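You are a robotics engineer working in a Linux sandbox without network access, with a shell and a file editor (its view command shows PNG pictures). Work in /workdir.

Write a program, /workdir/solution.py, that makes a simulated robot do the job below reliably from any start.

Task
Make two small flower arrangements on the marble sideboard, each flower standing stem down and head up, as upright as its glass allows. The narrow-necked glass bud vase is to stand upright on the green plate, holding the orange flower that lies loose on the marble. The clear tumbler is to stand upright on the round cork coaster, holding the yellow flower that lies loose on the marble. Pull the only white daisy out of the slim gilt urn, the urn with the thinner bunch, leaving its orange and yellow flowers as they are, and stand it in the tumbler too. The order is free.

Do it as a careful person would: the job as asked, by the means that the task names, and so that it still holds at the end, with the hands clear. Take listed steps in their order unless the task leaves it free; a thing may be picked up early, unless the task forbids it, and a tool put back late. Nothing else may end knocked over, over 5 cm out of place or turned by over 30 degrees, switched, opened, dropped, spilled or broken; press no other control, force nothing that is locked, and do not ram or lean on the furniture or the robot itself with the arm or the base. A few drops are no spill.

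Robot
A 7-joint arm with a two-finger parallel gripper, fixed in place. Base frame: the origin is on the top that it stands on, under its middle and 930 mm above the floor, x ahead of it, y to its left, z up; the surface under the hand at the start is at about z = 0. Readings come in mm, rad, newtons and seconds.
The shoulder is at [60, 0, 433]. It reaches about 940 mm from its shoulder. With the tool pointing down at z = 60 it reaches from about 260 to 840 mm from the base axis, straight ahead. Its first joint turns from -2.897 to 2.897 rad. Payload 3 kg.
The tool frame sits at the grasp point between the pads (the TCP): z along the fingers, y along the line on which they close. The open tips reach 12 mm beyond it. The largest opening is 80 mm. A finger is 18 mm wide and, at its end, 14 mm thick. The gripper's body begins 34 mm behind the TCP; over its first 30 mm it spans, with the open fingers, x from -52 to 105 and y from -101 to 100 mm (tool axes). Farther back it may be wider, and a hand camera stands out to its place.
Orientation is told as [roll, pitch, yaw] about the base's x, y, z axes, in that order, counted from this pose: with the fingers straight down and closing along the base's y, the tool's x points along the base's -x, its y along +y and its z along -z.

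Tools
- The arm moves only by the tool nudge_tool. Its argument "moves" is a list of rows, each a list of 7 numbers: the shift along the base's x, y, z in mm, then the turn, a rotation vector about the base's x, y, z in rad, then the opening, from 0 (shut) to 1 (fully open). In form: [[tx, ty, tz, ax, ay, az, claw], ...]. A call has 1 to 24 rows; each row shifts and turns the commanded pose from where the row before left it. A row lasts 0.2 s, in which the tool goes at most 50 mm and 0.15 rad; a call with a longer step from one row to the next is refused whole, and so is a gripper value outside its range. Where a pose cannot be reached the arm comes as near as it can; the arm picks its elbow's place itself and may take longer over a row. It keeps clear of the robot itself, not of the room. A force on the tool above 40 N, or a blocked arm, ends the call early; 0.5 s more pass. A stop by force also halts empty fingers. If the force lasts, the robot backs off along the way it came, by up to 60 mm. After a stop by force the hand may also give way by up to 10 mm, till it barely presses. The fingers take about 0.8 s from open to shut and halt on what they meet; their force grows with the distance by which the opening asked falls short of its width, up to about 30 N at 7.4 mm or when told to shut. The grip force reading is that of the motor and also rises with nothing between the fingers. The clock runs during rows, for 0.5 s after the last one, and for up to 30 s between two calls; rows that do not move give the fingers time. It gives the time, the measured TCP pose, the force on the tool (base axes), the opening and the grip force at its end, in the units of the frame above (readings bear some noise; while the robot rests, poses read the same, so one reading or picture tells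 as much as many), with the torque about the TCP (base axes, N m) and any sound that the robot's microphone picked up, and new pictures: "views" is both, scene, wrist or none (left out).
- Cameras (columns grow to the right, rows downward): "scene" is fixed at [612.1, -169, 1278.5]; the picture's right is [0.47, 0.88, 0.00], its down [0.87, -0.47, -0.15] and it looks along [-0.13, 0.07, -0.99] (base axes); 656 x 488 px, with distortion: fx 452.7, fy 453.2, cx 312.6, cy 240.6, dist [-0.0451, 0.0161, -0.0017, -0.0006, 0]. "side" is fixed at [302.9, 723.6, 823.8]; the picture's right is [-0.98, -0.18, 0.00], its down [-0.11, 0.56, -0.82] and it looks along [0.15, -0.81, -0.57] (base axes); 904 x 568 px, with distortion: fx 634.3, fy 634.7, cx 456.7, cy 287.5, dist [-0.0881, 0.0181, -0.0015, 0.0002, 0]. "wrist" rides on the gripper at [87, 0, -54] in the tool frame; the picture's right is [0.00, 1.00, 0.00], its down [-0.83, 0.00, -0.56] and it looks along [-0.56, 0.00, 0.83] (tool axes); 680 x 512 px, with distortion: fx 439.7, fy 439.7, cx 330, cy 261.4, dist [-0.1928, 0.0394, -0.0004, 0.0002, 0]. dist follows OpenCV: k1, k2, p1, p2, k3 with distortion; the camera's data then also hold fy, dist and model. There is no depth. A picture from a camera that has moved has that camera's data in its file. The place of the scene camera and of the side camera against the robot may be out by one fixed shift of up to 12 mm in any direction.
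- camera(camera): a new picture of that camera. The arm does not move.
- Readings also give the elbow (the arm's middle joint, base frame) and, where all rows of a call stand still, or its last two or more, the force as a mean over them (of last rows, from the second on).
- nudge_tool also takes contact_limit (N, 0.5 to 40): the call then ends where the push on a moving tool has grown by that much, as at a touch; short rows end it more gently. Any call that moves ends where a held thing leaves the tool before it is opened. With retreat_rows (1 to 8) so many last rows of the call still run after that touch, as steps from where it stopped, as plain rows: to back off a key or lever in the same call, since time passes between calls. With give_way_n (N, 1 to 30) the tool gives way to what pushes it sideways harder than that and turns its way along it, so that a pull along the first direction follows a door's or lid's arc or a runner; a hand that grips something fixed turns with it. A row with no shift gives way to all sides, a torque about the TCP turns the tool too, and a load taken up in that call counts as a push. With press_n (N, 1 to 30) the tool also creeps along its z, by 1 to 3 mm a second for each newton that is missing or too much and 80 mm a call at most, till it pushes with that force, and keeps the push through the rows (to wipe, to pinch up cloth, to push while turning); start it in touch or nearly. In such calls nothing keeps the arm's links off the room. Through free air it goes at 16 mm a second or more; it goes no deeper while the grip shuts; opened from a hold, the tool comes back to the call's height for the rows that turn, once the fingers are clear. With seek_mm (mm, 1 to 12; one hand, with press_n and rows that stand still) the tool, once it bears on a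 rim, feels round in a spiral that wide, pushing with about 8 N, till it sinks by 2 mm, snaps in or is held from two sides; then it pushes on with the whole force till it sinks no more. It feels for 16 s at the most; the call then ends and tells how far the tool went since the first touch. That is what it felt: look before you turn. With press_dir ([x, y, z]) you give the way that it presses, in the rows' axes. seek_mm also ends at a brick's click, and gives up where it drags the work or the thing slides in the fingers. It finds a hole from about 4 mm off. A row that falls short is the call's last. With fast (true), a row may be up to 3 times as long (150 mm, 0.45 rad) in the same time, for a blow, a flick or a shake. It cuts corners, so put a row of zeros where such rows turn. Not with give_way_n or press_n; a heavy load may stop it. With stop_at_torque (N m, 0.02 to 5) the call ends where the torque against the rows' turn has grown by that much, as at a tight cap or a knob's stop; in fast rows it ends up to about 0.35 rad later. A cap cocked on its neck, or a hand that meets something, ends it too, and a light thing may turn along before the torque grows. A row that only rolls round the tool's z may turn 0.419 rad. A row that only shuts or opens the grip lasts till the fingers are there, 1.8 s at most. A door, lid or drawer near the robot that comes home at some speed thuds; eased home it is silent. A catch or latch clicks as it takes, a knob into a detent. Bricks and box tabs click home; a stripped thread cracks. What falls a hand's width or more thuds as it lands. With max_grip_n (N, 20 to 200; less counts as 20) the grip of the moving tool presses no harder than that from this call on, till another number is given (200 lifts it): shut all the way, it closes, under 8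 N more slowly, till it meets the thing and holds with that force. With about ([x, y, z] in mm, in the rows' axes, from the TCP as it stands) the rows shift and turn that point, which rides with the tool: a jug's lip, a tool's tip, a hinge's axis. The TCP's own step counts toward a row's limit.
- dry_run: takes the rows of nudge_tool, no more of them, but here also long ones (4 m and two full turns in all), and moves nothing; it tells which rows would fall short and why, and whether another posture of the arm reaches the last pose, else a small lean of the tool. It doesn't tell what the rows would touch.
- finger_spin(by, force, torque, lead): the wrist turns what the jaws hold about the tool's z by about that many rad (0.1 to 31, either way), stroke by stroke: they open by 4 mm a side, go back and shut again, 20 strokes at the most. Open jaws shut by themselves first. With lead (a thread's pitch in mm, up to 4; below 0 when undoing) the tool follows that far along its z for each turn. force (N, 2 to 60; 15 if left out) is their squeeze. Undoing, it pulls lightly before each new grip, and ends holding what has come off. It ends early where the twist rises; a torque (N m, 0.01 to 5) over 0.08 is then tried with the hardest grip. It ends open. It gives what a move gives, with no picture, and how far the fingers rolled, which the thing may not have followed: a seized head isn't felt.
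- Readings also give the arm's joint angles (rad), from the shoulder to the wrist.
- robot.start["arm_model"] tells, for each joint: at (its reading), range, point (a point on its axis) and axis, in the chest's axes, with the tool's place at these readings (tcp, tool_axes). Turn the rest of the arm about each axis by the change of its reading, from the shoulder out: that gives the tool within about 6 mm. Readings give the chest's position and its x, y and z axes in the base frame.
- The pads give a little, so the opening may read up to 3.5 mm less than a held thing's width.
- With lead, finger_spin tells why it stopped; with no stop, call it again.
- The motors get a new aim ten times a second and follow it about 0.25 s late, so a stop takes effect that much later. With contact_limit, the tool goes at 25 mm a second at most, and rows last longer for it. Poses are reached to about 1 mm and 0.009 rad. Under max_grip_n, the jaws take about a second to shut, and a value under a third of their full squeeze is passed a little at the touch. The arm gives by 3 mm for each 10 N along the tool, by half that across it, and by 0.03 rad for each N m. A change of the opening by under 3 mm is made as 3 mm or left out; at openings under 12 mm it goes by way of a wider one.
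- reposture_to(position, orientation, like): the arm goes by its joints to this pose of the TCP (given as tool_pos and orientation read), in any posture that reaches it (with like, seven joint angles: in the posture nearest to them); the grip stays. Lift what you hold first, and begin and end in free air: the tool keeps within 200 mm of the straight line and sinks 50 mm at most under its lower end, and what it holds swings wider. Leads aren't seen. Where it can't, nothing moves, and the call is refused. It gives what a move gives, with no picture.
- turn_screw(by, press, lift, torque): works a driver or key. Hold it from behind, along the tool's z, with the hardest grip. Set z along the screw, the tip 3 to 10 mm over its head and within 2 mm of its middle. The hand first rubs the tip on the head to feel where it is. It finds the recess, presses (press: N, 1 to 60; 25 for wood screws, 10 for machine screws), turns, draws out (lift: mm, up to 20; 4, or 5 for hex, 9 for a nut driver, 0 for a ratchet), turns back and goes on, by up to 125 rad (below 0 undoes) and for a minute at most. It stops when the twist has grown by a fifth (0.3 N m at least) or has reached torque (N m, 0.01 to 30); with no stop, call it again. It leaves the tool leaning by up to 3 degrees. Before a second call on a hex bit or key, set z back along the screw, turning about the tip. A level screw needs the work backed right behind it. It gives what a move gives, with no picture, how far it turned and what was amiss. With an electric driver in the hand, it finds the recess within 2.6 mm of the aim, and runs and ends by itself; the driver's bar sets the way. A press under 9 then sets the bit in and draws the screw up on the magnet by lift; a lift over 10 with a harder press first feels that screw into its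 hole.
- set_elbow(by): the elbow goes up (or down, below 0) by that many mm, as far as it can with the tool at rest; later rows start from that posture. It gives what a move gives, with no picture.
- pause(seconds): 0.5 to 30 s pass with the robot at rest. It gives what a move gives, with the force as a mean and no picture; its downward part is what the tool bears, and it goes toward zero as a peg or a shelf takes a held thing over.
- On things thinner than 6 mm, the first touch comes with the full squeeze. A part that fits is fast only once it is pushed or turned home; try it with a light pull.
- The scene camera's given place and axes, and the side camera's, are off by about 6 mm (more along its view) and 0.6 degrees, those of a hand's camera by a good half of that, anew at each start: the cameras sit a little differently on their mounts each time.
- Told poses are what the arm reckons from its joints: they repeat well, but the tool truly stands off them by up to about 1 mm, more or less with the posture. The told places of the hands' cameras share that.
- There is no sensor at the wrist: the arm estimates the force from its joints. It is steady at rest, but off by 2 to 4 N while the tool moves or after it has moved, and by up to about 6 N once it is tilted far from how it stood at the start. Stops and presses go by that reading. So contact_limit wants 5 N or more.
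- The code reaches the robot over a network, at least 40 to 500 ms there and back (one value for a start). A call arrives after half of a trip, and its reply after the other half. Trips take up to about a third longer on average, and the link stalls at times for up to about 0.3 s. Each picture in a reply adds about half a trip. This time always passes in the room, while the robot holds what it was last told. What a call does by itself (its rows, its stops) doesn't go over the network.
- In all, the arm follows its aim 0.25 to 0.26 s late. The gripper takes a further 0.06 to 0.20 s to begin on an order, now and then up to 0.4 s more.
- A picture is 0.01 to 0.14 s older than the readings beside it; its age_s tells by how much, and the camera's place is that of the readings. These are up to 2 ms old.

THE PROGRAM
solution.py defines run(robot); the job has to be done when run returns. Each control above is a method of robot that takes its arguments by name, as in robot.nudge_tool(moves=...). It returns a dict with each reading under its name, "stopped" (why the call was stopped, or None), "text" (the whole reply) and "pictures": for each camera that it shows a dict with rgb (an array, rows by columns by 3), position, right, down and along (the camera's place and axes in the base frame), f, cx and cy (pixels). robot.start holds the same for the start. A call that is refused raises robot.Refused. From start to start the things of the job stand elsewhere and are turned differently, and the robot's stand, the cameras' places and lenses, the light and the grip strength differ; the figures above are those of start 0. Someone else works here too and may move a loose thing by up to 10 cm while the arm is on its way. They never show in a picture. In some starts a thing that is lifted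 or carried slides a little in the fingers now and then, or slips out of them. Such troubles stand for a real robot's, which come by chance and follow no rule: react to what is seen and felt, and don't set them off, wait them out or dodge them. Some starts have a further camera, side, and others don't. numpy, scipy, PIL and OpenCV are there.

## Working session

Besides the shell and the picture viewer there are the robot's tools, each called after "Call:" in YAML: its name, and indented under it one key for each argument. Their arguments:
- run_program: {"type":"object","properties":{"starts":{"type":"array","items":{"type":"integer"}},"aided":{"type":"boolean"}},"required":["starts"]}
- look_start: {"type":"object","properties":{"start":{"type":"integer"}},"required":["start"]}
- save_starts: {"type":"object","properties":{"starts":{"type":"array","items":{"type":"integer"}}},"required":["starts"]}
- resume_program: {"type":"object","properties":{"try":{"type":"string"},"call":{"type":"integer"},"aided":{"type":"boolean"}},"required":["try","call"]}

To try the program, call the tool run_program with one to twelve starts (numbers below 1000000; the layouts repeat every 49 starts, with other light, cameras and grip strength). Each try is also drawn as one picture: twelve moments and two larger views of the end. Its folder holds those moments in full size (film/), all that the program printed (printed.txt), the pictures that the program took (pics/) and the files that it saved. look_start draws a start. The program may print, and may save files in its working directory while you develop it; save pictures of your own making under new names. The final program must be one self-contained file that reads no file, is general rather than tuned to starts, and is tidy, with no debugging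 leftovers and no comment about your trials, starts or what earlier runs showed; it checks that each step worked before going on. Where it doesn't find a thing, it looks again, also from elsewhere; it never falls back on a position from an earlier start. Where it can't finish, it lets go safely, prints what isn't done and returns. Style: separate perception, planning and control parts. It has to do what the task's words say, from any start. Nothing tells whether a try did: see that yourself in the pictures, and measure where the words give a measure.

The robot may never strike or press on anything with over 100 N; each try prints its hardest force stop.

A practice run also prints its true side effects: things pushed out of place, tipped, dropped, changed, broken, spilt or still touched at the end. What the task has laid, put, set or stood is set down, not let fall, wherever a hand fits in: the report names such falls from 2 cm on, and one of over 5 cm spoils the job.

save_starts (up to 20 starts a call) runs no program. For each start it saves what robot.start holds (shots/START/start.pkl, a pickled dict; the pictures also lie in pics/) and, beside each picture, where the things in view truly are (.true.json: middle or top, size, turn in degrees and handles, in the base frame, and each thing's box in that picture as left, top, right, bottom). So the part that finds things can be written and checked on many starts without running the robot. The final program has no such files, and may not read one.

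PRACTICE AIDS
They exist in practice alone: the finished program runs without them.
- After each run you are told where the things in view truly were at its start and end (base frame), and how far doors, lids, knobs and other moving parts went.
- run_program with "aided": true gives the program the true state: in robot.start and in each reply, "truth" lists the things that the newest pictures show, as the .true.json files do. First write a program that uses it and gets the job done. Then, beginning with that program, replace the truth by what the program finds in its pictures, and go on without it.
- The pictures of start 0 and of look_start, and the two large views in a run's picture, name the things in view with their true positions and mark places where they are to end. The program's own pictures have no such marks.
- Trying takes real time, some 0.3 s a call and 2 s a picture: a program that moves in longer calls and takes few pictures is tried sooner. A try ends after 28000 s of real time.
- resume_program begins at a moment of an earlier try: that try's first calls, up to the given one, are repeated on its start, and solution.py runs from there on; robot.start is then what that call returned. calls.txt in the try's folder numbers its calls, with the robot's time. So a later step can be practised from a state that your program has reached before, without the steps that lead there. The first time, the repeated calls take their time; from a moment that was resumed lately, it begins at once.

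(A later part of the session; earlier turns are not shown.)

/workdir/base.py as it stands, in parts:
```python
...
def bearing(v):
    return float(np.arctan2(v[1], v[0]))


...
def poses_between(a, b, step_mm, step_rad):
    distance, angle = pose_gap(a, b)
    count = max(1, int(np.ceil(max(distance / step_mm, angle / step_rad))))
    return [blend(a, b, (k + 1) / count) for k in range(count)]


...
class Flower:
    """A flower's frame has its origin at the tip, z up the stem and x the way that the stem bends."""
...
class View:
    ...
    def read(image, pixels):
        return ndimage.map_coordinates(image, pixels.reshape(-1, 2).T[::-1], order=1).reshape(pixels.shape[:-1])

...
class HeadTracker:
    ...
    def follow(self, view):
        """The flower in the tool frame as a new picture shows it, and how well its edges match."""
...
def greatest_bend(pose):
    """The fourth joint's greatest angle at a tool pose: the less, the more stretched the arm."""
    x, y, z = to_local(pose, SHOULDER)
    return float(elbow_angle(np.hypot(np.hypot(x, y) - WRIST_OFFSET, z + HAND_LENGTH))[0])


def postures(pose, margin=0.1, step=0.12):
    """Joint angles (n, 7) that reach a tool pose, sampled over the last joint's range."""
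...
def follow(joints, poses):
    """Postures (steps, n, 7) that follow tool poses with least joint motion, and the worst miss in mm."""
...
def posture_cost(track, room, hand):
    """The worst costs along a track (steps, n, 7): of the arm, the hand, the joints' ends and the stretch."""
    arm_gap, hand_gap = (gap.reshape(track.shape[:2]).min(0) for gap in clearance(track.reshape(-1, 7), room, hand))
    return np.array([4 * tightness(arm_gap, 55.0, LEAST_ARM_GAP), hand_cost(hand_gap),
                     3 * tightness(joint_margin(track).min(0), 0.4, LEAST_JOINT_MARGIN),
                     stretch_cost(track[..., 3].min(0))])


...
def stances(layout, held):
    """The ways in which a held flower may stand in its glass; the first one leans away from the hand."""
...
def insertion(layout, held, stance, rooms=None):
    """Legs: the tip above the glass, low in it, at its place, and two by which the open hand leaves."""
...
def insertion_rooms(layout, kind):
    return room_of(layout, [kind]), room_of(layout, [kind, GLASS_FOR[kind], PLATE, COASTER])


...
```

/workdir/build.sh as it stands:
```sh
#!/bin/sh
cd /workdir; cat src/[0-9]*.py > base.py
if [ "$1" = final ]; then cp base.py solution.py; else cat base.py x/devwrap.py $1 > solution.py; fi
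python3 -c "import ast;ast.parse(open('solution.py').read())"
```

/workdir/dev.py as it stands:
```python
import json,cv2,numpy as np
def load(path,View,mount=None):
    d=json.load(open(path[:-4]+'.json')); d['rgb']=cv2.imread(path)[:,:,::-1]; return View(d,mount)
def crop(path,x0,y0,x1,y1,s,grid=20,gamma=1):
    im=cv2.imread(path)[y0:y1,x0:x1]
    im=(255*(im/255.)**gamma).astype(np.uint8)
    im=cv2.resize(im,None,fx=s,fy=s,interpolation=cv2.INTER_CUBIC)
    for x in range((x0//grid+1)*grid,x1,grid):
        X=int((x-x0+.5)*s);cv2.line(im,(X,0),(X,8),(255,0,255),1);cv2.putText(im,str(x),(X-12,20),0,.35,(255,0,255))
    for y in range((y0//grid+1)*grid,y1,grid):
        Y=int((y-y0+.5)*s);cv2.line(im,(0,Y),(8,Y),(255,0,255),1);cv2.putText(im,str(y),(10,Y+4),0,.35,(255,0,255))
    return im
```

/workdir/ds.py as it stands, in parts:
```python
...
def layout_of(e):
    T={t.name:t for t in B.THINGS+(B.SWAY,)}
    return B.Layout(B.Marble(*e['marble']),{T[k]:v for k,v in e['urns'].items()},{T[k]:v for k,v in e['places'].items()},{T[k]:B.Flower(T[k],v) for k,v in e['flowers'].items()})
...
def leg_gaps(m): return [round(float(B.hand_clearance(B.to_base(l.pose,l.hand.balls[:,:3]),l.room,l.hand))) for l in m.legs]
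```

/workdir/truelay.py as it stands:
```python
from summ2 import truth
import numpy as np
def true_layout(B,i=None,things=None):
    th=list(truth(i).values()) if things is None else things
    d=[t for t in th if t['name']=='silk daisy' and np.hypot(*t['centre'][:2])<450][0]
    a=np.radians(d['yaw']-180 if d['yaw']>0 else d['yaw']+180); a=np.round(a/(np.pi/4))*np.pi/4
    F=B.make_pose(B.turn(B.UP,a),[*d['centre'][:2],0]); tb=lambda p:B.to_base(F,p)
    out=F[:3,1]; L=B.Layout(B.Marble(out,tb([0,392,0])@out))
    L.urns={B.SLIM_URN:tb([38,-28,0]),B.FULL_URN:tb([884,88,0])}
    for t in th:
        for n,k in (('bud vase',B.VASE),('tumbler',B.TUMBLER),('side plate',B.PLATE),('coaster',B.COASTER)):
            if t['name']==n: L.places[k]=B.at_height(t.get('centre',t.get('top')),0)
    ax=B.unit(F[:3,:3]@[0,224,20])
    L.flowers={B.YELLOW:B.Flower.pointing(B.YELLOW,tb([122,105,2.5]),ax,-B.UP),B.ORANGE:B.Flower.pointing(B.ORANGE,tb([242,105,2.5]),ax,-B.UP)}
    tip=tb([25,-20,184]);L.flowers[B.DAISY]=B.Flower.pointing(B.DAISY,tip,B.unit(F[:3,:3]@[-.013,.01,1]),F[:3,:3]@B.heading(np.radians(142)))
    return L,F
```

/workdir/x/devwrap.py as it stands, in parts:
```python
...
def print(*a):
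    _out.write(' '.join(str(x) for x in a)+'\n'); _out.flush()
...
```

```bash
cd /workdir && cat src/28_observer.py src/24_flowers.py src/26_held.py; cat ds.py
```

```text
# =============================================================================
# Perception: keeping the layout up to date
# =============================================================================

THINGS = (SLIM_URN, FULL_URN, PLATE, COASTER, VASE, TUMBLER, DAISY, YELLOW, ORANGE)
FROM_AFAR, FROM_NEAR = 0.1, 0.3     # how well a flower's stem has to match
HUE_BETWEEN = 38.5                  # between orange and yellow petals
CLOSE_BY, SHIFTED = 30.0, 130.0     # how far off a thing is looked for: as measured, and as someone may have moved it


def is_plain(circle, thing):
    """Whether a circle can be trusted by itself: veins in the marble may look like a part of the vase's rim."""
    return thing is not VASE or circle.share > 0.72


def may_be(kind, hue):
    """Whether a marigold of some hue may be of a kind; the backs of its petals look redder than their faces."""
    return hue > HUE_BETWEEN - 1.5 if kind is YELLOW else hue < HUE_BETWEEN + 1.5


class Observer:
    """Holds the layout and changes it by what pictures show."""

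    def __init__(self):
        self.layout, self.mount, self.sightings = Layout(), Mount(), {}

    @property
    def missing(self):
        return [thing for thing in THINGS if not self.layout.knows(thing) and thing is not self.layout.held]

    def forget(self, *things):
        for thing in things:
            for table in (self.layout.urns, self.layout.places, self.layout.flowers, self.sightings):
                table.pop(thing, None)

    def past_urns(self, views):
        outlines = urn_outlines(self.layout)
        return [view.without(outlines) for view in views]

    def note(self, thing, view, circle):
        """Takes in one sight of a round thing; the last few sights of it, unmoved, give its place."""
        places, sightings = self.layout.places, self.sightings.get(thing)
        if view.mount is None:
            places.setdefault(thing, circle.centre - UP * thing.height)
            return
        if sightings is None or norm(circle.centre - UP * thing.height - places[thing]) > 8 + 10 / sightings.hits(self.mount.pose)[1].max():
            sightings = self.sightings[thing] = Sightings(circle.centre[2])
            if thing is not COASTER:    # its edge has no sharp height
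                self.mount.series.append(sightings)
        sightings.poses.append(view.told)
        sightings.rays.append(unit(to_local(view.pose, circle.centre)))
        self.mount.adjust()
        for known, sightings in self.sightings.items():
            hits, weights = sightings.hits(self.mount.pose)
            places[known] = at_height(np.average(hits[-3:], 0, weights[-3:] ** 2), sightings.height - known.height)

    def spot(self, thing, view, reach=CLOSE_BY):
        """Measures a round thing within reach of its believed place, and tells whether it was seen."""
        for limit in sorted({CLOSE_BY, reach}):
            circle = find_circle(self.past_urns([view])[0], thing, self.layout, self.layout.places[thing], limit)
            if circle and (limit == CLOSE_BY or is_plain(circle, thing)):
                self.note(thing, view, circle)
                return True
        return False

    def lies_still(self, support, view):
        """Whether a half hidden support still shows its colour where it is believed to be."""
        ring = circle_points(self.layout.places[support] + UP * support.height, 0.85 * support.radius, 48)
        colour, seen = view.sample(view.glaze if support is PLATE else view.cork, ring)
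        return ((colour > 0.35) * seen).sum() >= 0.75 * seen.sum()

    def search_round(self, thing, views):
        found = [(circle, view) for view in views if (circle := find_circle(view, thing, self.layout)) and is_plain(circle, thing)]
        if found:
            circle, best = max(found, key=lambda pair: pair[0].share + 0.3 * pair[1].trust)
            self.note(thing, best, circle)
            for view in views:
                if view is not best and view.mount:
                    self.spot(thing, view)

    def match_flower(self, kind, views, holder, least, others, near=None):
        """A flower of some shape in a holder or lying, maybe near a guess, apart from other flowers."""
        if holder is not SLIM_URN:
            heads = [ball_points(other.head, HEAD_RADIUS) for other in others if kind is not DAISY]
            views = [view.without(heads) for view in self.past_urns(views)]
        about = near.head if near else self.layout.floor_of(holder)[0] + UP * 180 if holder else self.layout.marble.along * 450
        search = FlowerSearch(views, self.layout, kind, holder, about, others)
        guesses = search.guesses() if holder else search.shaken(near.frame[None], 15.0, 5000) if near else search.lying_guesses()
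        flower, stem, head = search.best(guesses)
        hidden_stem = holder is SLIM_URN and least == FROM_AFAR
        return flower if head > least + 0.1 and (stem > least or hidden_stem) else None

    def measure_flower(self, kind, views, holder):
        """Measures a flower from near, in a holder or else lying, and tells whether it was seen."""
        flowers = self.layout.flowers
        others = [flower for flower in flowers.values() if flower.kind is not kind]
        if holder:
            flower = self.match_flower(kind, views, holder, FROM_NEAR, others)
        else:
            flower = (self.match_flower(kind, views, None, FROM_NEAR, others, flowers[kind])
                      or self.match_flower(kind, views[-1:], None, FROM_NEAR, others))
            if flower and kind is not DAISY and not may_be(kind, petal_hue(views, flower)):
                return False
        if flower:
            flowers[kind] = flower
        return flower is not None

    def shows_flower(self, flower, view):
        """Whether a picture from close by shows a flower where it is believed to be."""
        holder = self.layout.holder_of(flower)
        stem, head = FlowerSearch([view], self.layout, flower.kind, holder, flower.head).matches(flower.frame[None], 4.0)[:2, 0]
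        return head > 0.25 and (stem > 0.2 or flower.kind is DAISY)

    def search_flowers(self, views):
        flowers = self.layout.flowers
        for kind, holder in ((DAISY, SLIM_URN), (DAISY, TUMBLER), (YELLOW, TUMBLER), (ORANGE, VASE), (DAISY, None)):
            if kind in self.missing and (holder is None or self.layout.knows(holder)):
                if flower := self.match_flower(kind, views, holder, FROM_AFAR, flowers.values()):
                    flowers[kind] = flower
        wanted, lying = [kind for kind in (ORANGE, YELLOW) if kind in self.missing], []
        for kind in wanted:
            if flower := self.match_flower(kind, views, None, FROM_AFAR, [*flowers.values(), *lying]):
                lying.append(flower)
        hues = [petal_hue(views, flower) for flower in lying]
        for flower, hue in zip(lying, hues):
            kind = wanted[-1] if hue > (np.mean(hues) if len(hues) == 2 else HUE_BETWEEN) else wanted[0]
            if may_be(kind, hue):
                flowers[kind] = Flower(kind, flower.frame)

    def survey(self, views):
        """Searches some pictures for all that is missing."""
        layout = self.layout
        layout.marble = layout.marble or find_marble(views)
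        for urn in (SLIM_URN, FULL_URN):
            if not layout.knows(urn):
                place = find_urn(views, layout.marble, urn, layout.urns.values()) if layout.marble else None
                if place is None:
                    return
                layout.urns[urn] = place
        for thing in self.missing:
            if isinstance(thing, Round):
                self.search_round(thing, self.past_urns(views))
        self.search_flowers(views)


# =============================================================================
# Perception: flowers
# =============================================================================

class FlowerSearch:
    """Finds a flower in some pictures by shaking many guesses and keeping those that match best.

    The flower stands in a holder (a glass or the slim urn) or, with none, lies on the marble.
    """

    def __init__(self, views, layout, kind, holder, about, known=()):
        self.views, self.layout, self.kind, self.holder = views, layout, kind, holder
        self.random = np.random.default_rng(2)
        self.scales = [float(view.mm_per_pixel(about)) for view in views]
        self.stems = [view.stems(scale) for view, scale in zip(views, self.scales)]
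        for view, scale, stems in zip(views, self.scales, self.stems):
            for other in known:
                line = view.project(other.at(np.linspace(0, other.kind.length, 20))).astype(np.int32)
                cv2.polylines(stems, [line], False, 0.0, int(2.6 * STEM_RADIUS / scale) + 2)

    def settle(self, tips, axes, bends):
        """Frames (n, 4, 4) as near to the given tips, stems and bends as the flower can rest."""
        layout, kind = self.layout, self.kind
        if self.holder is None:
            bow, _, span = kind.points(kind.length)
            axes = unit(axes * [1, 1, 0])
            bends = unit(bends - axes * (axes * bends).sum(axis=1, keepdims=True))
            low, high = layout.surface(tips) + STEM_RADIUS, layout.surface(tips + axes * span) + RESTING_HEAD
            rise = np.maximum(high - low - bow * bends[:, 2], 0) / span
            tips, axes = np.column_stack([tips[:, :2], low]), axes * np.sqrt(1 - rise[:, None] ** 2) + UP * rise[:, None]
        else:
            floor, radius = layout.floor_of(self.holder)
            out = (tips - floor) * [1, 1, 0]
            tips = floor + unit(out) * np.minimum(np.linalg.norm(out, axis=1, keepdims=True), radius)
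            if self.holder is SLIM_URN:
                axes = unit(UP + HOLDER_PLAY * unit(bends * [1, 1, 0]))
        frames = np.tile(np.eye(4), (len(tips), 1, 1))
        across = unit(np.cross(axes, bends))
        frames[:, :3] = np.stack([np.cross(across, axes), across, axes, tips], axis=-1)
        return frames

    def guesses(self, count=12000):
        """Random ways to stand in the holder, mostly against its rim."""
        (floor, radius), random = self.layout.floor_of(self.holder), self.random
        tips, tops, bends = (unit(random.normal(size=(count, 3)) * [1, 1, 0]) for _ in range(3))
        tips = floor + tips * radius * random.random((count, 1)) ** 0.4
        if self.holder is SLIM_URN:
            return self.settle(tips, tops, bends)
        tops *= (self.holder.radius - 4) * random.random((count, 1)) ** 0.15
        return self.settle(tips, unit(floor + tops + UP * (self.holder.height - self.holder.floor) - tips), bends)

    def lying_guesses(self, count=60000):
        """Random ways to lie along lines through pairs of stem pixels on the marble."""
        spots = [np.zeros((0, 3))]
        for view, stems in zip(self.views, self.stems):
            rays = view.rays(np.argwhere(stems * view.open > 0.6)[::2, ::-1])
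            rays = rays[rays[:, 2] < -0.2]
            spots.append(view.eye + rays * (10 - view.eye[2]) / rays[:, 2:])
        spots = np.vstack(spots)
        spots = spots[self.layout.marble.holds(spots, 5) & (np.linalg.norm(spots, axis=1) < WORK_LENGTH)]
        first, second = spots[self.random.integers(len(spots), size=(2, count))] if len(spots) else np.zeros((2, 1, 3))
        spare = self.kind.length - LEAF_DEPTH - np.linalg.norm(second - first, axis=1)
        keep = np.flatnonzero((spare > 0) & (spare < 130))[:12000]
        axes = unit(second - first)[keep]
        tips = first[keep] - axes * (spare[keep] * self.random.random(len(keep)))[:, None]
        return self.settle(tips, axes, self.random.normal(size=axes.shape))

    def shaken(self, frames, spread, copies):
        frames = np.repeat(frames, copies, axis=0)
        shake = self.random.normal(size=(4, len(frames), 3)) * spread * self.random.random((len(frames), 1))
        axes, pivot = frames[:, :3, 2], self.kind.points(self.kind.length)
        bends = frames[:, :3, 0] + shake[2] / 8
        rolled = self.settle(frames[:, :3, 3], axes, bends)
        tips = frames[:, :3, 3] + (frames[:, :3, :3] - rolled[:, :3, :3]) @ pivot * (self.holder is SLIM_URN)
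        tips += shake[0] + axes * shake[3][:, :1] * 2 * (self.holder is None)
        return self.settle(tips, unit(axes * 170 + shake[1] - shake[0]), bends)

    def matches(self, frames, blur):
        """How well the stems, heads and tips of frames match the pictures, blurred by so many mm."""
        kind, total, weight = self.kind, 0, 1e-3
        first = 100.0 if self.holder is SLIM_URN else 4.0
        parts = [kind.points(np.linspace(first, kind.length - LEAF_DEPTH - 6, 18)),
                 kind.points([kind.length + DISC_RISE]) if kind is DAISY else kind.ring(kind.length, 22.0, 6),
                 kind.ring(kind.length - 18, 7.0, 3), kind.points(np.array([1.0, -1.0]) * max(blur, 2.0))]
        points = np.einsum('nij,mj->nmi', frames[:, :3, :3], np.vstack(parts)) + frames[:, None, :3, 3]
        cuts = np.cumsum([len(part) for part in parts[:-1]])
        for view, scale, stems in zip(self.views, self.scales, self.stems):
            sigma = max(blur, 2.0, 0.9 * scale)
            pixels = view.project(points)
            stem, head, leaves, tip = np.split(pixels, cuts, axis=1)
            soft = blurred(stems, sigma / scale)
            on_stem = np.tanh(view.read(soft - blurred(stems, (2.5 * sigma + 3) / scale), stem) * (0.35 + 0.75 * sigma)) / 0.76
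            if kind is DAISY:
                discs = view.discs[np.abs(np.log(view.discs[:, 2] * scale / DISC_RADIUS)) < 0.7]
                away = np.linalg.norm(head[:, :, None] - discs[:, :2], axis=-1).min(axis=-1, initial=1e3) * scale
                on_head = 1 / (1 + (away / (1.5 * sigma)) ** 2)
            else:
                on_head = view.read(blurred(view.petal, max(blur, 4.0) / scale), head)
            on_leaves = view.read(blurred(np.maximum(view.petal, ramp(view.light, 0.45, 0.25)), 4.0 / scale), leaves)
            on_tip = view.read(soft, tip) * [1, -1] * max(1.0, 0.45 * sigma) * 2
            seen = np.split(view.read(view.open, pixels), cuts, axis=1)
            seen[1] = np.maximum(seen[1], on_head * (kind is DAISY))    # a disc that shows is in front
            seen[3] = seen[3].min(axis=1, keepdims=True)
            total = total + view.trust * np.array([(on * part).mean(axis=1) for on, part in zip((on_stem, on_head, on_leaves, on_tip), seen)])
            weight = weight + view.trust * np.array([0.2 + 0.8 * part.mean(axis=1) for part in seen])
        return total / weight

    def scores(self, frames, blur):
        weights = [1.0, 0.3, 0.15, 0.25] if self.holder is None else [1.0, 2.0 if self.holder is SLIM_URN else 0.7, 0.0, 0.0]
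        scores = weights @ self.matches(frames, blur)
        if self.holder is SLIM_URN:     # its stems bend away from its axis
            out = unit((frames[:, :3] @ [*self.kind.points(self.kind.length), 1] - self.layout.urns[SLIM_URN]) * [1, 1, 0])
            scores -= 3 * (1 - (out * frames[:, :3, 0]).sum(axis=1))
        return scores

    def best(self, frames):
        """The best flower that comes of some first guesses, and how well its stem and its head match."""
        if not len(frames):
            return None, 0.0, 0.0
        for blur in (7.0, 5.0, 3.5, 2.5, 1.6, 1.0, 0.5):
            kept = frames[np.argsort(-self.scores(frames, blur))[:int(20 + 15 * blur)]]
            frames = np.concatenate([kept, self.shaken(kept, blur, 1500 // len(kept))])
        frame = frames[np.argmax(self.scores(frames, 0.5))]
        stem, head = self.matches(frame[None], 0.5)[:2, 0]
        return Flower(self.kind, frame), float(stem), float(head)


def petal_hue(views, flower):
    """The hue of a marigold's petals in the picture that shows most of them."""
    hue, most = 0.0, 0.0
    for view in views:
        spot = np.zeros(view.open.shape, np.uint8)
        cv2.fillConvexPoly(spot, cv2.convexHull(view.project(ball_points(flower.head, HEAD_RADIUS)).astype(np.int32)), 1)
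        petals = spot * view.open * view.petal > 0.9
        area = petals.sum() * view.mm_per_pixel(flower.head) ** 2 * view.trust
        if area > most:
            hue, most = float(np.median(view.hsv[0][petals])), area
    return hue


# =============================================================================
# Perception: a flower in the hand
# =============================================================================

def edge_field(view):
    """The edges of a picture, as vectors of twice their angle: the same whichever side is the lighter."""
    light = blurred(np.log(view.rgb[:, :, :2].mean(axis=2) + 0.05), 1.0)
    slope = cv2.Scharr(light, -1, 1, 0, scale=1 / 32) + 1j * cv2.Scharr(light, -1, 0, 1, scale=1 / 32)
    edges = slope ** 2 / (np.abs(slope) ** 2 + 0.015 ** 2)
    return np.dstack([edges.real, edges.imag]).astype(np.float32)


class HeadTracker:
    """Tells how a flower has slid between the pads since it was gripped, from the edges of its petals.

    A slide is a shift along the tool's x and z, a turn about its y and z at the pads' middle,
    and the share by which the head has widened between the fingers.
    """

    DOME, DOME_SUNK = np.array([35.0, 21.0, 13.0]), 5.0     # half sizes of a head between the fingers
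    LIKELY = np.array([4.0, 1.2, 0.12, 0.005, 0.03])

    def __init__(self, view, pose, held):
        self.held, self.slide = held, np.zeros(5)
        dome = pose @ make_pose(tool_axes(held.upper_axis, np.array([0, 1.0, 0])), held.at(held.kind.length - self.DOME_SUNK))
        edges = edge_field(view)
        colour = np.maximum(view.petal, view.marble * (held.kind is DAISY))
        pixels = np.argwhere((np.linalg.norm(edges, axis=2) > 0.6) & (blurred(colour, 1.5) > 0.25))[:, ::-1]
        eye, rays = to_local(dome, view.eye) / self.DOME, view.rays(pixels) @ dome[:3, :3] / self.DOME
        nearest = -(rays @ eye) / (rays ** 2).sum(axis=1)
        inside = 1 - ((eye + rays * nearest[:, None]) ** 2).sum(axis=1)
        depth = nearest - np.sqrt(np.maximum(inside, 0) / (rays ** 2).sum(axis=1))
        keep = np.random.default_rng(3).permutation(np.flatnonzero(inside > -0.1))[:1500]
        self.points = to_local(pose, to_base(dome, (eye + rays * depth[:, None])[keep] * self.DOME))
        self.edges = edges[pixels[keep, 1], pixels[keep, 0]]
        self.camera = np.linalg.inv(pose) @ view.pose

    @staticmethod
    def motions(slides):
        poses = np.tile(np.eye(4), (len(slides), 1, 1))
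        poses[:, :3, :3] = Rotation.from_rotvec(slides[:, [2, 2, 3]] * [0, 1, 1]).as_matrix()
        poses[:, :3, 3] = slides[:, [0, 0, 1]] * [1, 0, 1] + (UP - poses[:, :3, 2]) * PAD_MIDDLE
        return poses

    def matches(self, view, edges, slides, count=1500):
        poses = np.linalg.inv(self.camera) @ self.motions(slides)
        poses[:, :3, 1] *= 1 + slides[:, 4:]
        points = self.points[:count] @ poses[:, :3, :3].transpose(0, 2, 1) + poses[:, None, :3, 3]
        pixels = view.distort(points[..., :2] / np.maximum(points[..., 2:], 1)) * view.focal + view.middle
        return (cv2.remap(edges, pixels.astype(np.float32), None, cv2.INTER_LINEAR) * self.edges[:count]).sum(axis=(1, 2)) / count

    def follow(self, view):
        """The flower in the tool frame as a new picture shows it, and how well its edges match."""
        edges, random = edge_field(view), np.random.default_rng(4)
        slides = self.slide + np.vstack([np.zeros(5), random.normal(size=(3000, 5)) * self.LIKELY * 1.3])
        for blur in (5.0, 3.5, 2.5, 1.5, 1.0, 0.7, 0.5):
            scores = self.matches(view, blurred(edges, blur) - blurred(edges, 4 * blur + 4), slides, 500 if blur > 2 else 1500)
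            scores *= 1 - 0.015 * ((slides / self.LIKELY) ** 2).sum(axis=1)
            kept = slides[np.argsort(-scores)[:int(2 + 3 * blur)]]
            shake = random.normal(size=(400, 5)) * random.random((400, 1)) * [0.2, 0.15, 0.008, 0.002, 0.01] * blur
            shake[:, 1] += shake[:, 2] * 90 * random.random(400)
            slides = np.vstack([kept, kept[random.integers(len(kept), size=400)] + shake])
        self.slide = slides[0]
        return self.held.moved(self.motions(slides[:1])[0]), float(self.matches(view, edges, slides[:1])[0])


import base as B, numpy as np, cv2, glob, pickle, time, lg
from dev import load
from truelay import true_layout
np.set_printoptions(precision=1,suppress=True,linewidth=220)
def shot_view(i,cam='scene'):
    s=pickle.load(open(f'shots/{i}/start.pkl','rb')); v=B.View(s['pictures'][cam]); return v.without(B.robot_outline(np.array(s['joint angles']),80))
def view(e,mount=None):
    v=load(e['file'],B.View,(mount or B.Mount()) if e['camera']=='wrist' else None)
    if 'joints' in e: q=e['joints']
    else:
        P=B.postures(e['pose']); q=P[np.argmin(np.abs(P[:,2])+0.3*np.abs(P[:,4]))]
    return v.without(B.robot_outline(q,e['opening']))
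RUNS=['runs/017_start%d'%i for i in range(1,7)]+['runs/016_start1','runs/016_start2']
def num(r): return int(r.split('start')[1])
SURV=[r for r in sorted(glob.glob('runs/018_start*'),key=num)]+RUNS[:6]
def survey_views(r,mount=None):
    log=lg.read(r); seen={}
    for e in log:
        if e['label'][:5] in('looko','scene') and e['label'] not in seen: seen[e['label']]=e
    return [view(e,mount) for e in seen.values()]
def true_mount(r):
    m=B.Mount(); m.error=pickle.load(open('mounts.pkl','rb'))[r]; m.pose=m.correction(m.error); return m
def show(v,gain=170,gamma=1.0):
    return (255*np.clip(v.rgb*gain/255,0,1)**gamma).astype(np.uint8)[:,:,::-1].copy()
def dots(im,v,pts,col=(255,0,255),s=1,off=(0,0)):
    for p in v.project(np.atleast_2d(pts)): cv2.circle(im,tuple(((p-off+.5)*s).astype(int)),1,col,-1)
def zoom(v,centre,half,size=460,gamma=1.0):
    c=v.project(centre); h=int(half/v.mm_per_pixel(centre)); im=show(v,gamma=gamma); off=c.astype(int)-h
    im=cv2.copyMakeBorder(im,900,900,900,900,0)[off[1]+900:off[1]+900+2*h,off[0]+900:off[0]+900+2*h]; s=size/(2*h)
    return cv2.resize(im,(size,size),interpolation=cv2.INTER_CUBIC),dict(s=s,off=off)
def layout_of(e):
    T={t.name:t for t in B.THINGS+(B.SWAY,)}
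    return B.Layout(B.Marble(*e['marble']),{T[k]:v for k,v in e['urns'].items()},{T[k]:v for k,v in e['places'].items()},{T[k]:B.Flower(T[k],v) for k,v in e['flowers'].items()})
def obs(e):
    o=B.Observer(); o.layout=layout_of(e); o.mount.error=e['mount']; o.mount.pose=o.mount.correction(e['mount']); return o
def leg_gaps(m): return [round(float(B.hand_clearance(B.to_base(l.pose,l.hand.balls[:,:3]),l.room,l.hand))) for l in m.legs]
```

```bash
cd /workdir && ./build.sh >/dev/null 2>&1; cat x/devwrap.py; cat > t1.py <<'E'
from ds import *
log=lg.read('runs/022_start1')
e=log[93]; L=layout_of(e); print(e['label'],e['t'],e['held'],e['joints'])
held=B.Flower(B.DAISY,e['flower']) if not hasattr(e['flower'],'kind') else e['flower']
L.held=B.DAISY
print(L.places, L.urns, L.marble)
for k,f in L.flowers.items(): print(k.name,f.tip,f.axis*100,f.head)
rooms=B.insertion_rooms(L,B.DAISY)
for s in B.stances(L,held):
    m=B.insertion(L,held,s,rooms)
    P=B.postures(m.legs[0].pose)
    txt=''
    if len(P):
        worst=B.posture_cost(P[None],m.legs[0].room,m.legs[0].hand); last=P.copy()
        for a,l in zip(m.legs,m.legs[1:]):
            tr,miss=B.follow(last,B.poses_between(a.pose,l.pose,25,.15)); w=B.posture_cost(tr,l.room,l.hand); w[0,miss>1.5]=np.inf; worst=np.maximum(worst,w); last=tr[-1]
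        k=np.argmin(np.minimum(worst,50).sum(0)); txt=str(worst[:,k])
    print(round(np.degrees(B.bearing(s.out))),round(s.cost,1),leg_gaps(m),round(min(B.greatest_bend(p) for p in m.poses),2),len(P),txt)
E
python t1.py
```

```text
# ---- development logging ----
import pickle, sys, time, traceback
np.set_printoptions(precision=1,suppress=True,linewidth=220)
_out=open('dev.txt','w'); _log=[]; _true={}; _J=[None]
def print(*a):
    _out.write(' '.join(str(x) for x in a)+'\n'); _out.flush()
def _t(): return _J[0].arm.reading['time_s']
def _truth(r):
    t=r.get('truth') if hasattr(r,'get') else None
    return [] if t is None else t['things'] if isinstance(t,dict) else t
_KEEP=('bud vase','tumbler','side plate','coaster','silk daisy','spare silk marigold')
_pic=Arm.picture
def _picture(self,camera):
    p=_pic(self,camera); f=sys._getframe(2); names=[]
    while f and f.f_code.co_name not in('_attempt','run'): names.append(f.f_code.co_name); f=f.f_back
    names=[n for n in names if n not in('attempt','wrapped')]
    if _J[0] is None: _J[0]=sys._getframe(1).f_locals['self']
    j=_J[0]; th=[t for t in _truth(self.reading) if t['name'] in _KEEP]
    _log.append(dict(label=f'{len(_log)} '+'<'.join(names[:2]),camera=camera,pose=self.pose,opening=self.opening,joints=self.joints,things=th,t=_t(),
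        held=j.layout.held and j.layout.held.name,flower=None if j.flower is None else j.flower.frame,mount=j.observer.mount.error.copy(),
        marble=j.layout.marble and (j.layout.marble.outward,j.layout.marble.front),urns={k.name:v for k,v in j.layout.urns.items()},places={k.name:v for k,v in j.layout.places.items()},flowers={k.name:v.frame for k,v in j.layout.flowers.items()}))
    print(f'   [{_log[-1]["label"]}] t {_t():.0f} open {self.opening}')
    for t in th:
        if t['name'] in _KEEP[:4] and ('centre' in t or t['name'] in _KEEP[2:4]):
            c=np.array(t.get('centre',t.get('top')),float); old=_true.get(t['name']); _true[t['name']]=c
            if j.layout.held and j.layout.held.name==t['name']: print('      true in hand',to_local(self.pose,c),'tilt',t.get('tilt'))
            elif old is not None and level_gap(old,c)>2.5: print('      CHANGED',t['name'],old,'->',c,t.get('tilt'))
    return p
Arm.picture=_picture
def _wrap(cls,name,show):
    f=getattr(cls,name)
    def wrapped(self,*a,**k):
        r=f(self,*a,**k); show(self,r,*a,**k); return r
    setattr(cls,name,wrapped)
_N={VASE:'bud vase',TUMBLER:'tumbler',PLATE:'side plate',COASTER:'coaster'}
def _deg(f): return round(np.degrees(angle_between(f.axis,UP)),1)
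def _near(p):
    th=[t for t in _log[-1]['things'] if 'silk' in t['name'] and 'centre' in t]
    if not th: return ''
    t=min(th,key=lambda t:norm(t['centre']-p)); return f"true tilt {t.get('tilt')} off {p-t['centre']}"
_wrap(Observer,'spot',lambda s,r,thing,view,reach=0: print('      spot',thing.name,r,s.layout.places[thing],'err',(s.layout.places[thing]-_true[_N[thing]])[:2] if _N[thing] in _true else ''))
_wrap(Observer,'lies_still',lambda s,r,*a: print('      lies_still',r))
_wrap(Observer,'shows_flower',lambda s,r,*a: print('      shows_flower',r))
_wrap(FlowerSearch,'best',lambda s,r,*a: print('      match',s.kind.name,s.holder and s.holder.name,len(s.views),f'{r[1]:.2f} {r[2]:.2f}',*(() if r[0] is None else ('tilt',_deg(r[0]),'tip',r[0].tip-(s.layout.floor_of(s.holder)[0] if s.holder else 0),_near(r[0].at(114.5)) if r[2]>.2 else ''))))
_wrap(HeadTracker,'follow',lambda s,r,*a: print('      track',s.slide*[1,1,57.3,57.3,100],f'{r[1]:.2f} tilt',_deg(r[0].moved(_J[0].arm.pose)),_near(r[0].moved(_J[0].arm.pose).at(114.5))))
_wrap(Arm,'touch',lambda s,r,*a: print('      touch',r and round(r,1),s.reading['stopped']))
_wrap(Looker,'begin',lambda s,r,m,what: (m.cost>2.5 or np.abs(s.arm.joints-m.joints).max()>.15) and print('      begin',what,f'cost {m.cost:.1f} posture off {np.abs(s.arm.joints-m.joints).max():.2f}'))
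_att=Job.attempt
def _attempt(self,method,thing):
    print(f'{method.__name__} {getattr(thing,"name","")} t {_t():.0f} cpu {time.process_time():.0f} mount {self.observer.mount.error*[1,1,1,57,57,57]}')
    _att(self,method,thing)
Job.attempt=_attempt
def run(robot):
    j=Job(robot)
    try: j.run()
    except Exception: print(traceback.format_exc())
    finally: print('END t',_t()); pickle.dump(_log,open('log.pkl','wb'))
93 follow_flower<insert_flower 533.9 white daisy [-0.9  0.4  0.5  1.7  0.   1.   0.3]
{Round(name='green plate', radius=99.2, height=19.5, floor=6.0, rings=((0, 96, 0, 4, 3), (75, 97, 0, 17, 3))): array([712.8, -17.2,   0. ]), Round(name='cork coaster', radius=50.3, height=3.0, floor=6.0, rings=((0, 48, 0, 4, 2),)): array([ 692.6, -233.4,    0. ]), Round(name='bud vase', radius=11.0, height=149.7, floor=12.0, rings=((0, 15, 0, 68, 20), (0, 0, 60, 138, 14))): array([711.1, -16.1,   6. ]), Round(name='tumbler', radius=38.8, height=91.2, floor=12.0, rings=((0, 38, 0, 90, 3),)): array([ 694.1, -231.6,    6. ])} {Urn(name='slim urn', looks=((100, 128, 360, 1.0), (72, 92, 235, 0.8), (142, 165, 350, -0.8), (0, 55, 250, -1.0)), rings=((0, 72, 0, 100, 5), (0, 70, 120, 240, 30), (0, 108, 290, 300, 36), (116, 116, 330, 366, 31))): array([ 272.5, -264.5,    0. ]), Urn(name='full urn', looks=((120, 155, 340, 1.0), (0, 45, 5, 0.7), (190, 220, 340, -0.9), (75, 105, 0, -0.4)), rings=((0, 72, 0, 100, 5), (0, 80, 130, 240, 35), (0, 0, 330, 330, 182))): array([1112.3, -143.1,    0. ])} Marble(outward=array([-0.,  1.,  0.]), front=np.float64(163.0))
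orange flower [ 483.7 -129.7    2.5] [ 0.  99.6  9. ] [483.8  91.4  22.5]
yellow flower [ 685.1 -204.2   18. ] [ 27.4 -55.6  78.4] [ 745.9 -327.7  192.1]
0 6.7 [29, 3, 35, -15, -15] 0.47 0 
15 5.1 [30, 2, 39, -13, -12] 0.47 0 
30 3.8 [37, 1, 46, -1, 1] 0.47 0 
45 2.6 [41, 1, 58, 27, 34] 0.47 4 [inf inf inf inf]
60 1.7 [42, 0, 86, 73, 73] 1.15 16 [ 0. inf  0.  0.]
75 1.0 [43, -1, 95, 60, 116] 1.64 21 [ 0. inf  0.  0.]
90 0.4 [44, 0, 97, 64, 162] 1.94 26 [ 0. inf  0.  0.]
105 0.1 [44, 1, 109, 88, 159] 2.14 39 [ 0. inf  0.  0.]
120 0.0 [44, 2, 108, 94, 114] 2.25 99 [ 0. inf  0.  0.]
135 0.1 [44, 3, 108, 78, 73] 2.3 36 [0.2 inf 1.2 0. ]
150 0.4 [44, 5, 98, 51, 45] 2.28 0 
165 0.9 [43, 6, 76, 25, 24] 2.3 28 [inf 3.3 2.7 0. ]
180 1.6 [42, 8, 68, 13, 12] 2.3 60 [inf inf  0.  0.]
-165 2.5 [41, 9, 75, 25, 25] 2.22 49 [inf 3.2 0.  0. ]
-150 3.6 [40, 9, 53, 37, 25] 2.06 27 [inf 3.3 0.  0. ]
-135 4.9 [39, 9, 33, 13, -3] 1.82 18 [inf inf  0.  0.]
-120 6.5 [27, 9, 20, -13, -31] 1.42 16 [inf inf  0.  0.]
-105 8.2 [13, 8, 19, -29, -49] 0.56 12 [inf inf  0. inf]
-90 10.1 [11, 6, 4, -31, -50] 0.47 0 
-75 12.3 [20, -7, -13, -19, -37] 0.47 0 
-60 14.6 [26, -9, -15, -7, -23] 0.47 0 
-45 12.6 [34, -3, 1, 7, 7] 0.47 0 
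-30 10.4 [35, 0, 19, 20, 31] 0.47 0 
-15 8.5 [36, 2, 23, 10, 12] 0.47 0 
```

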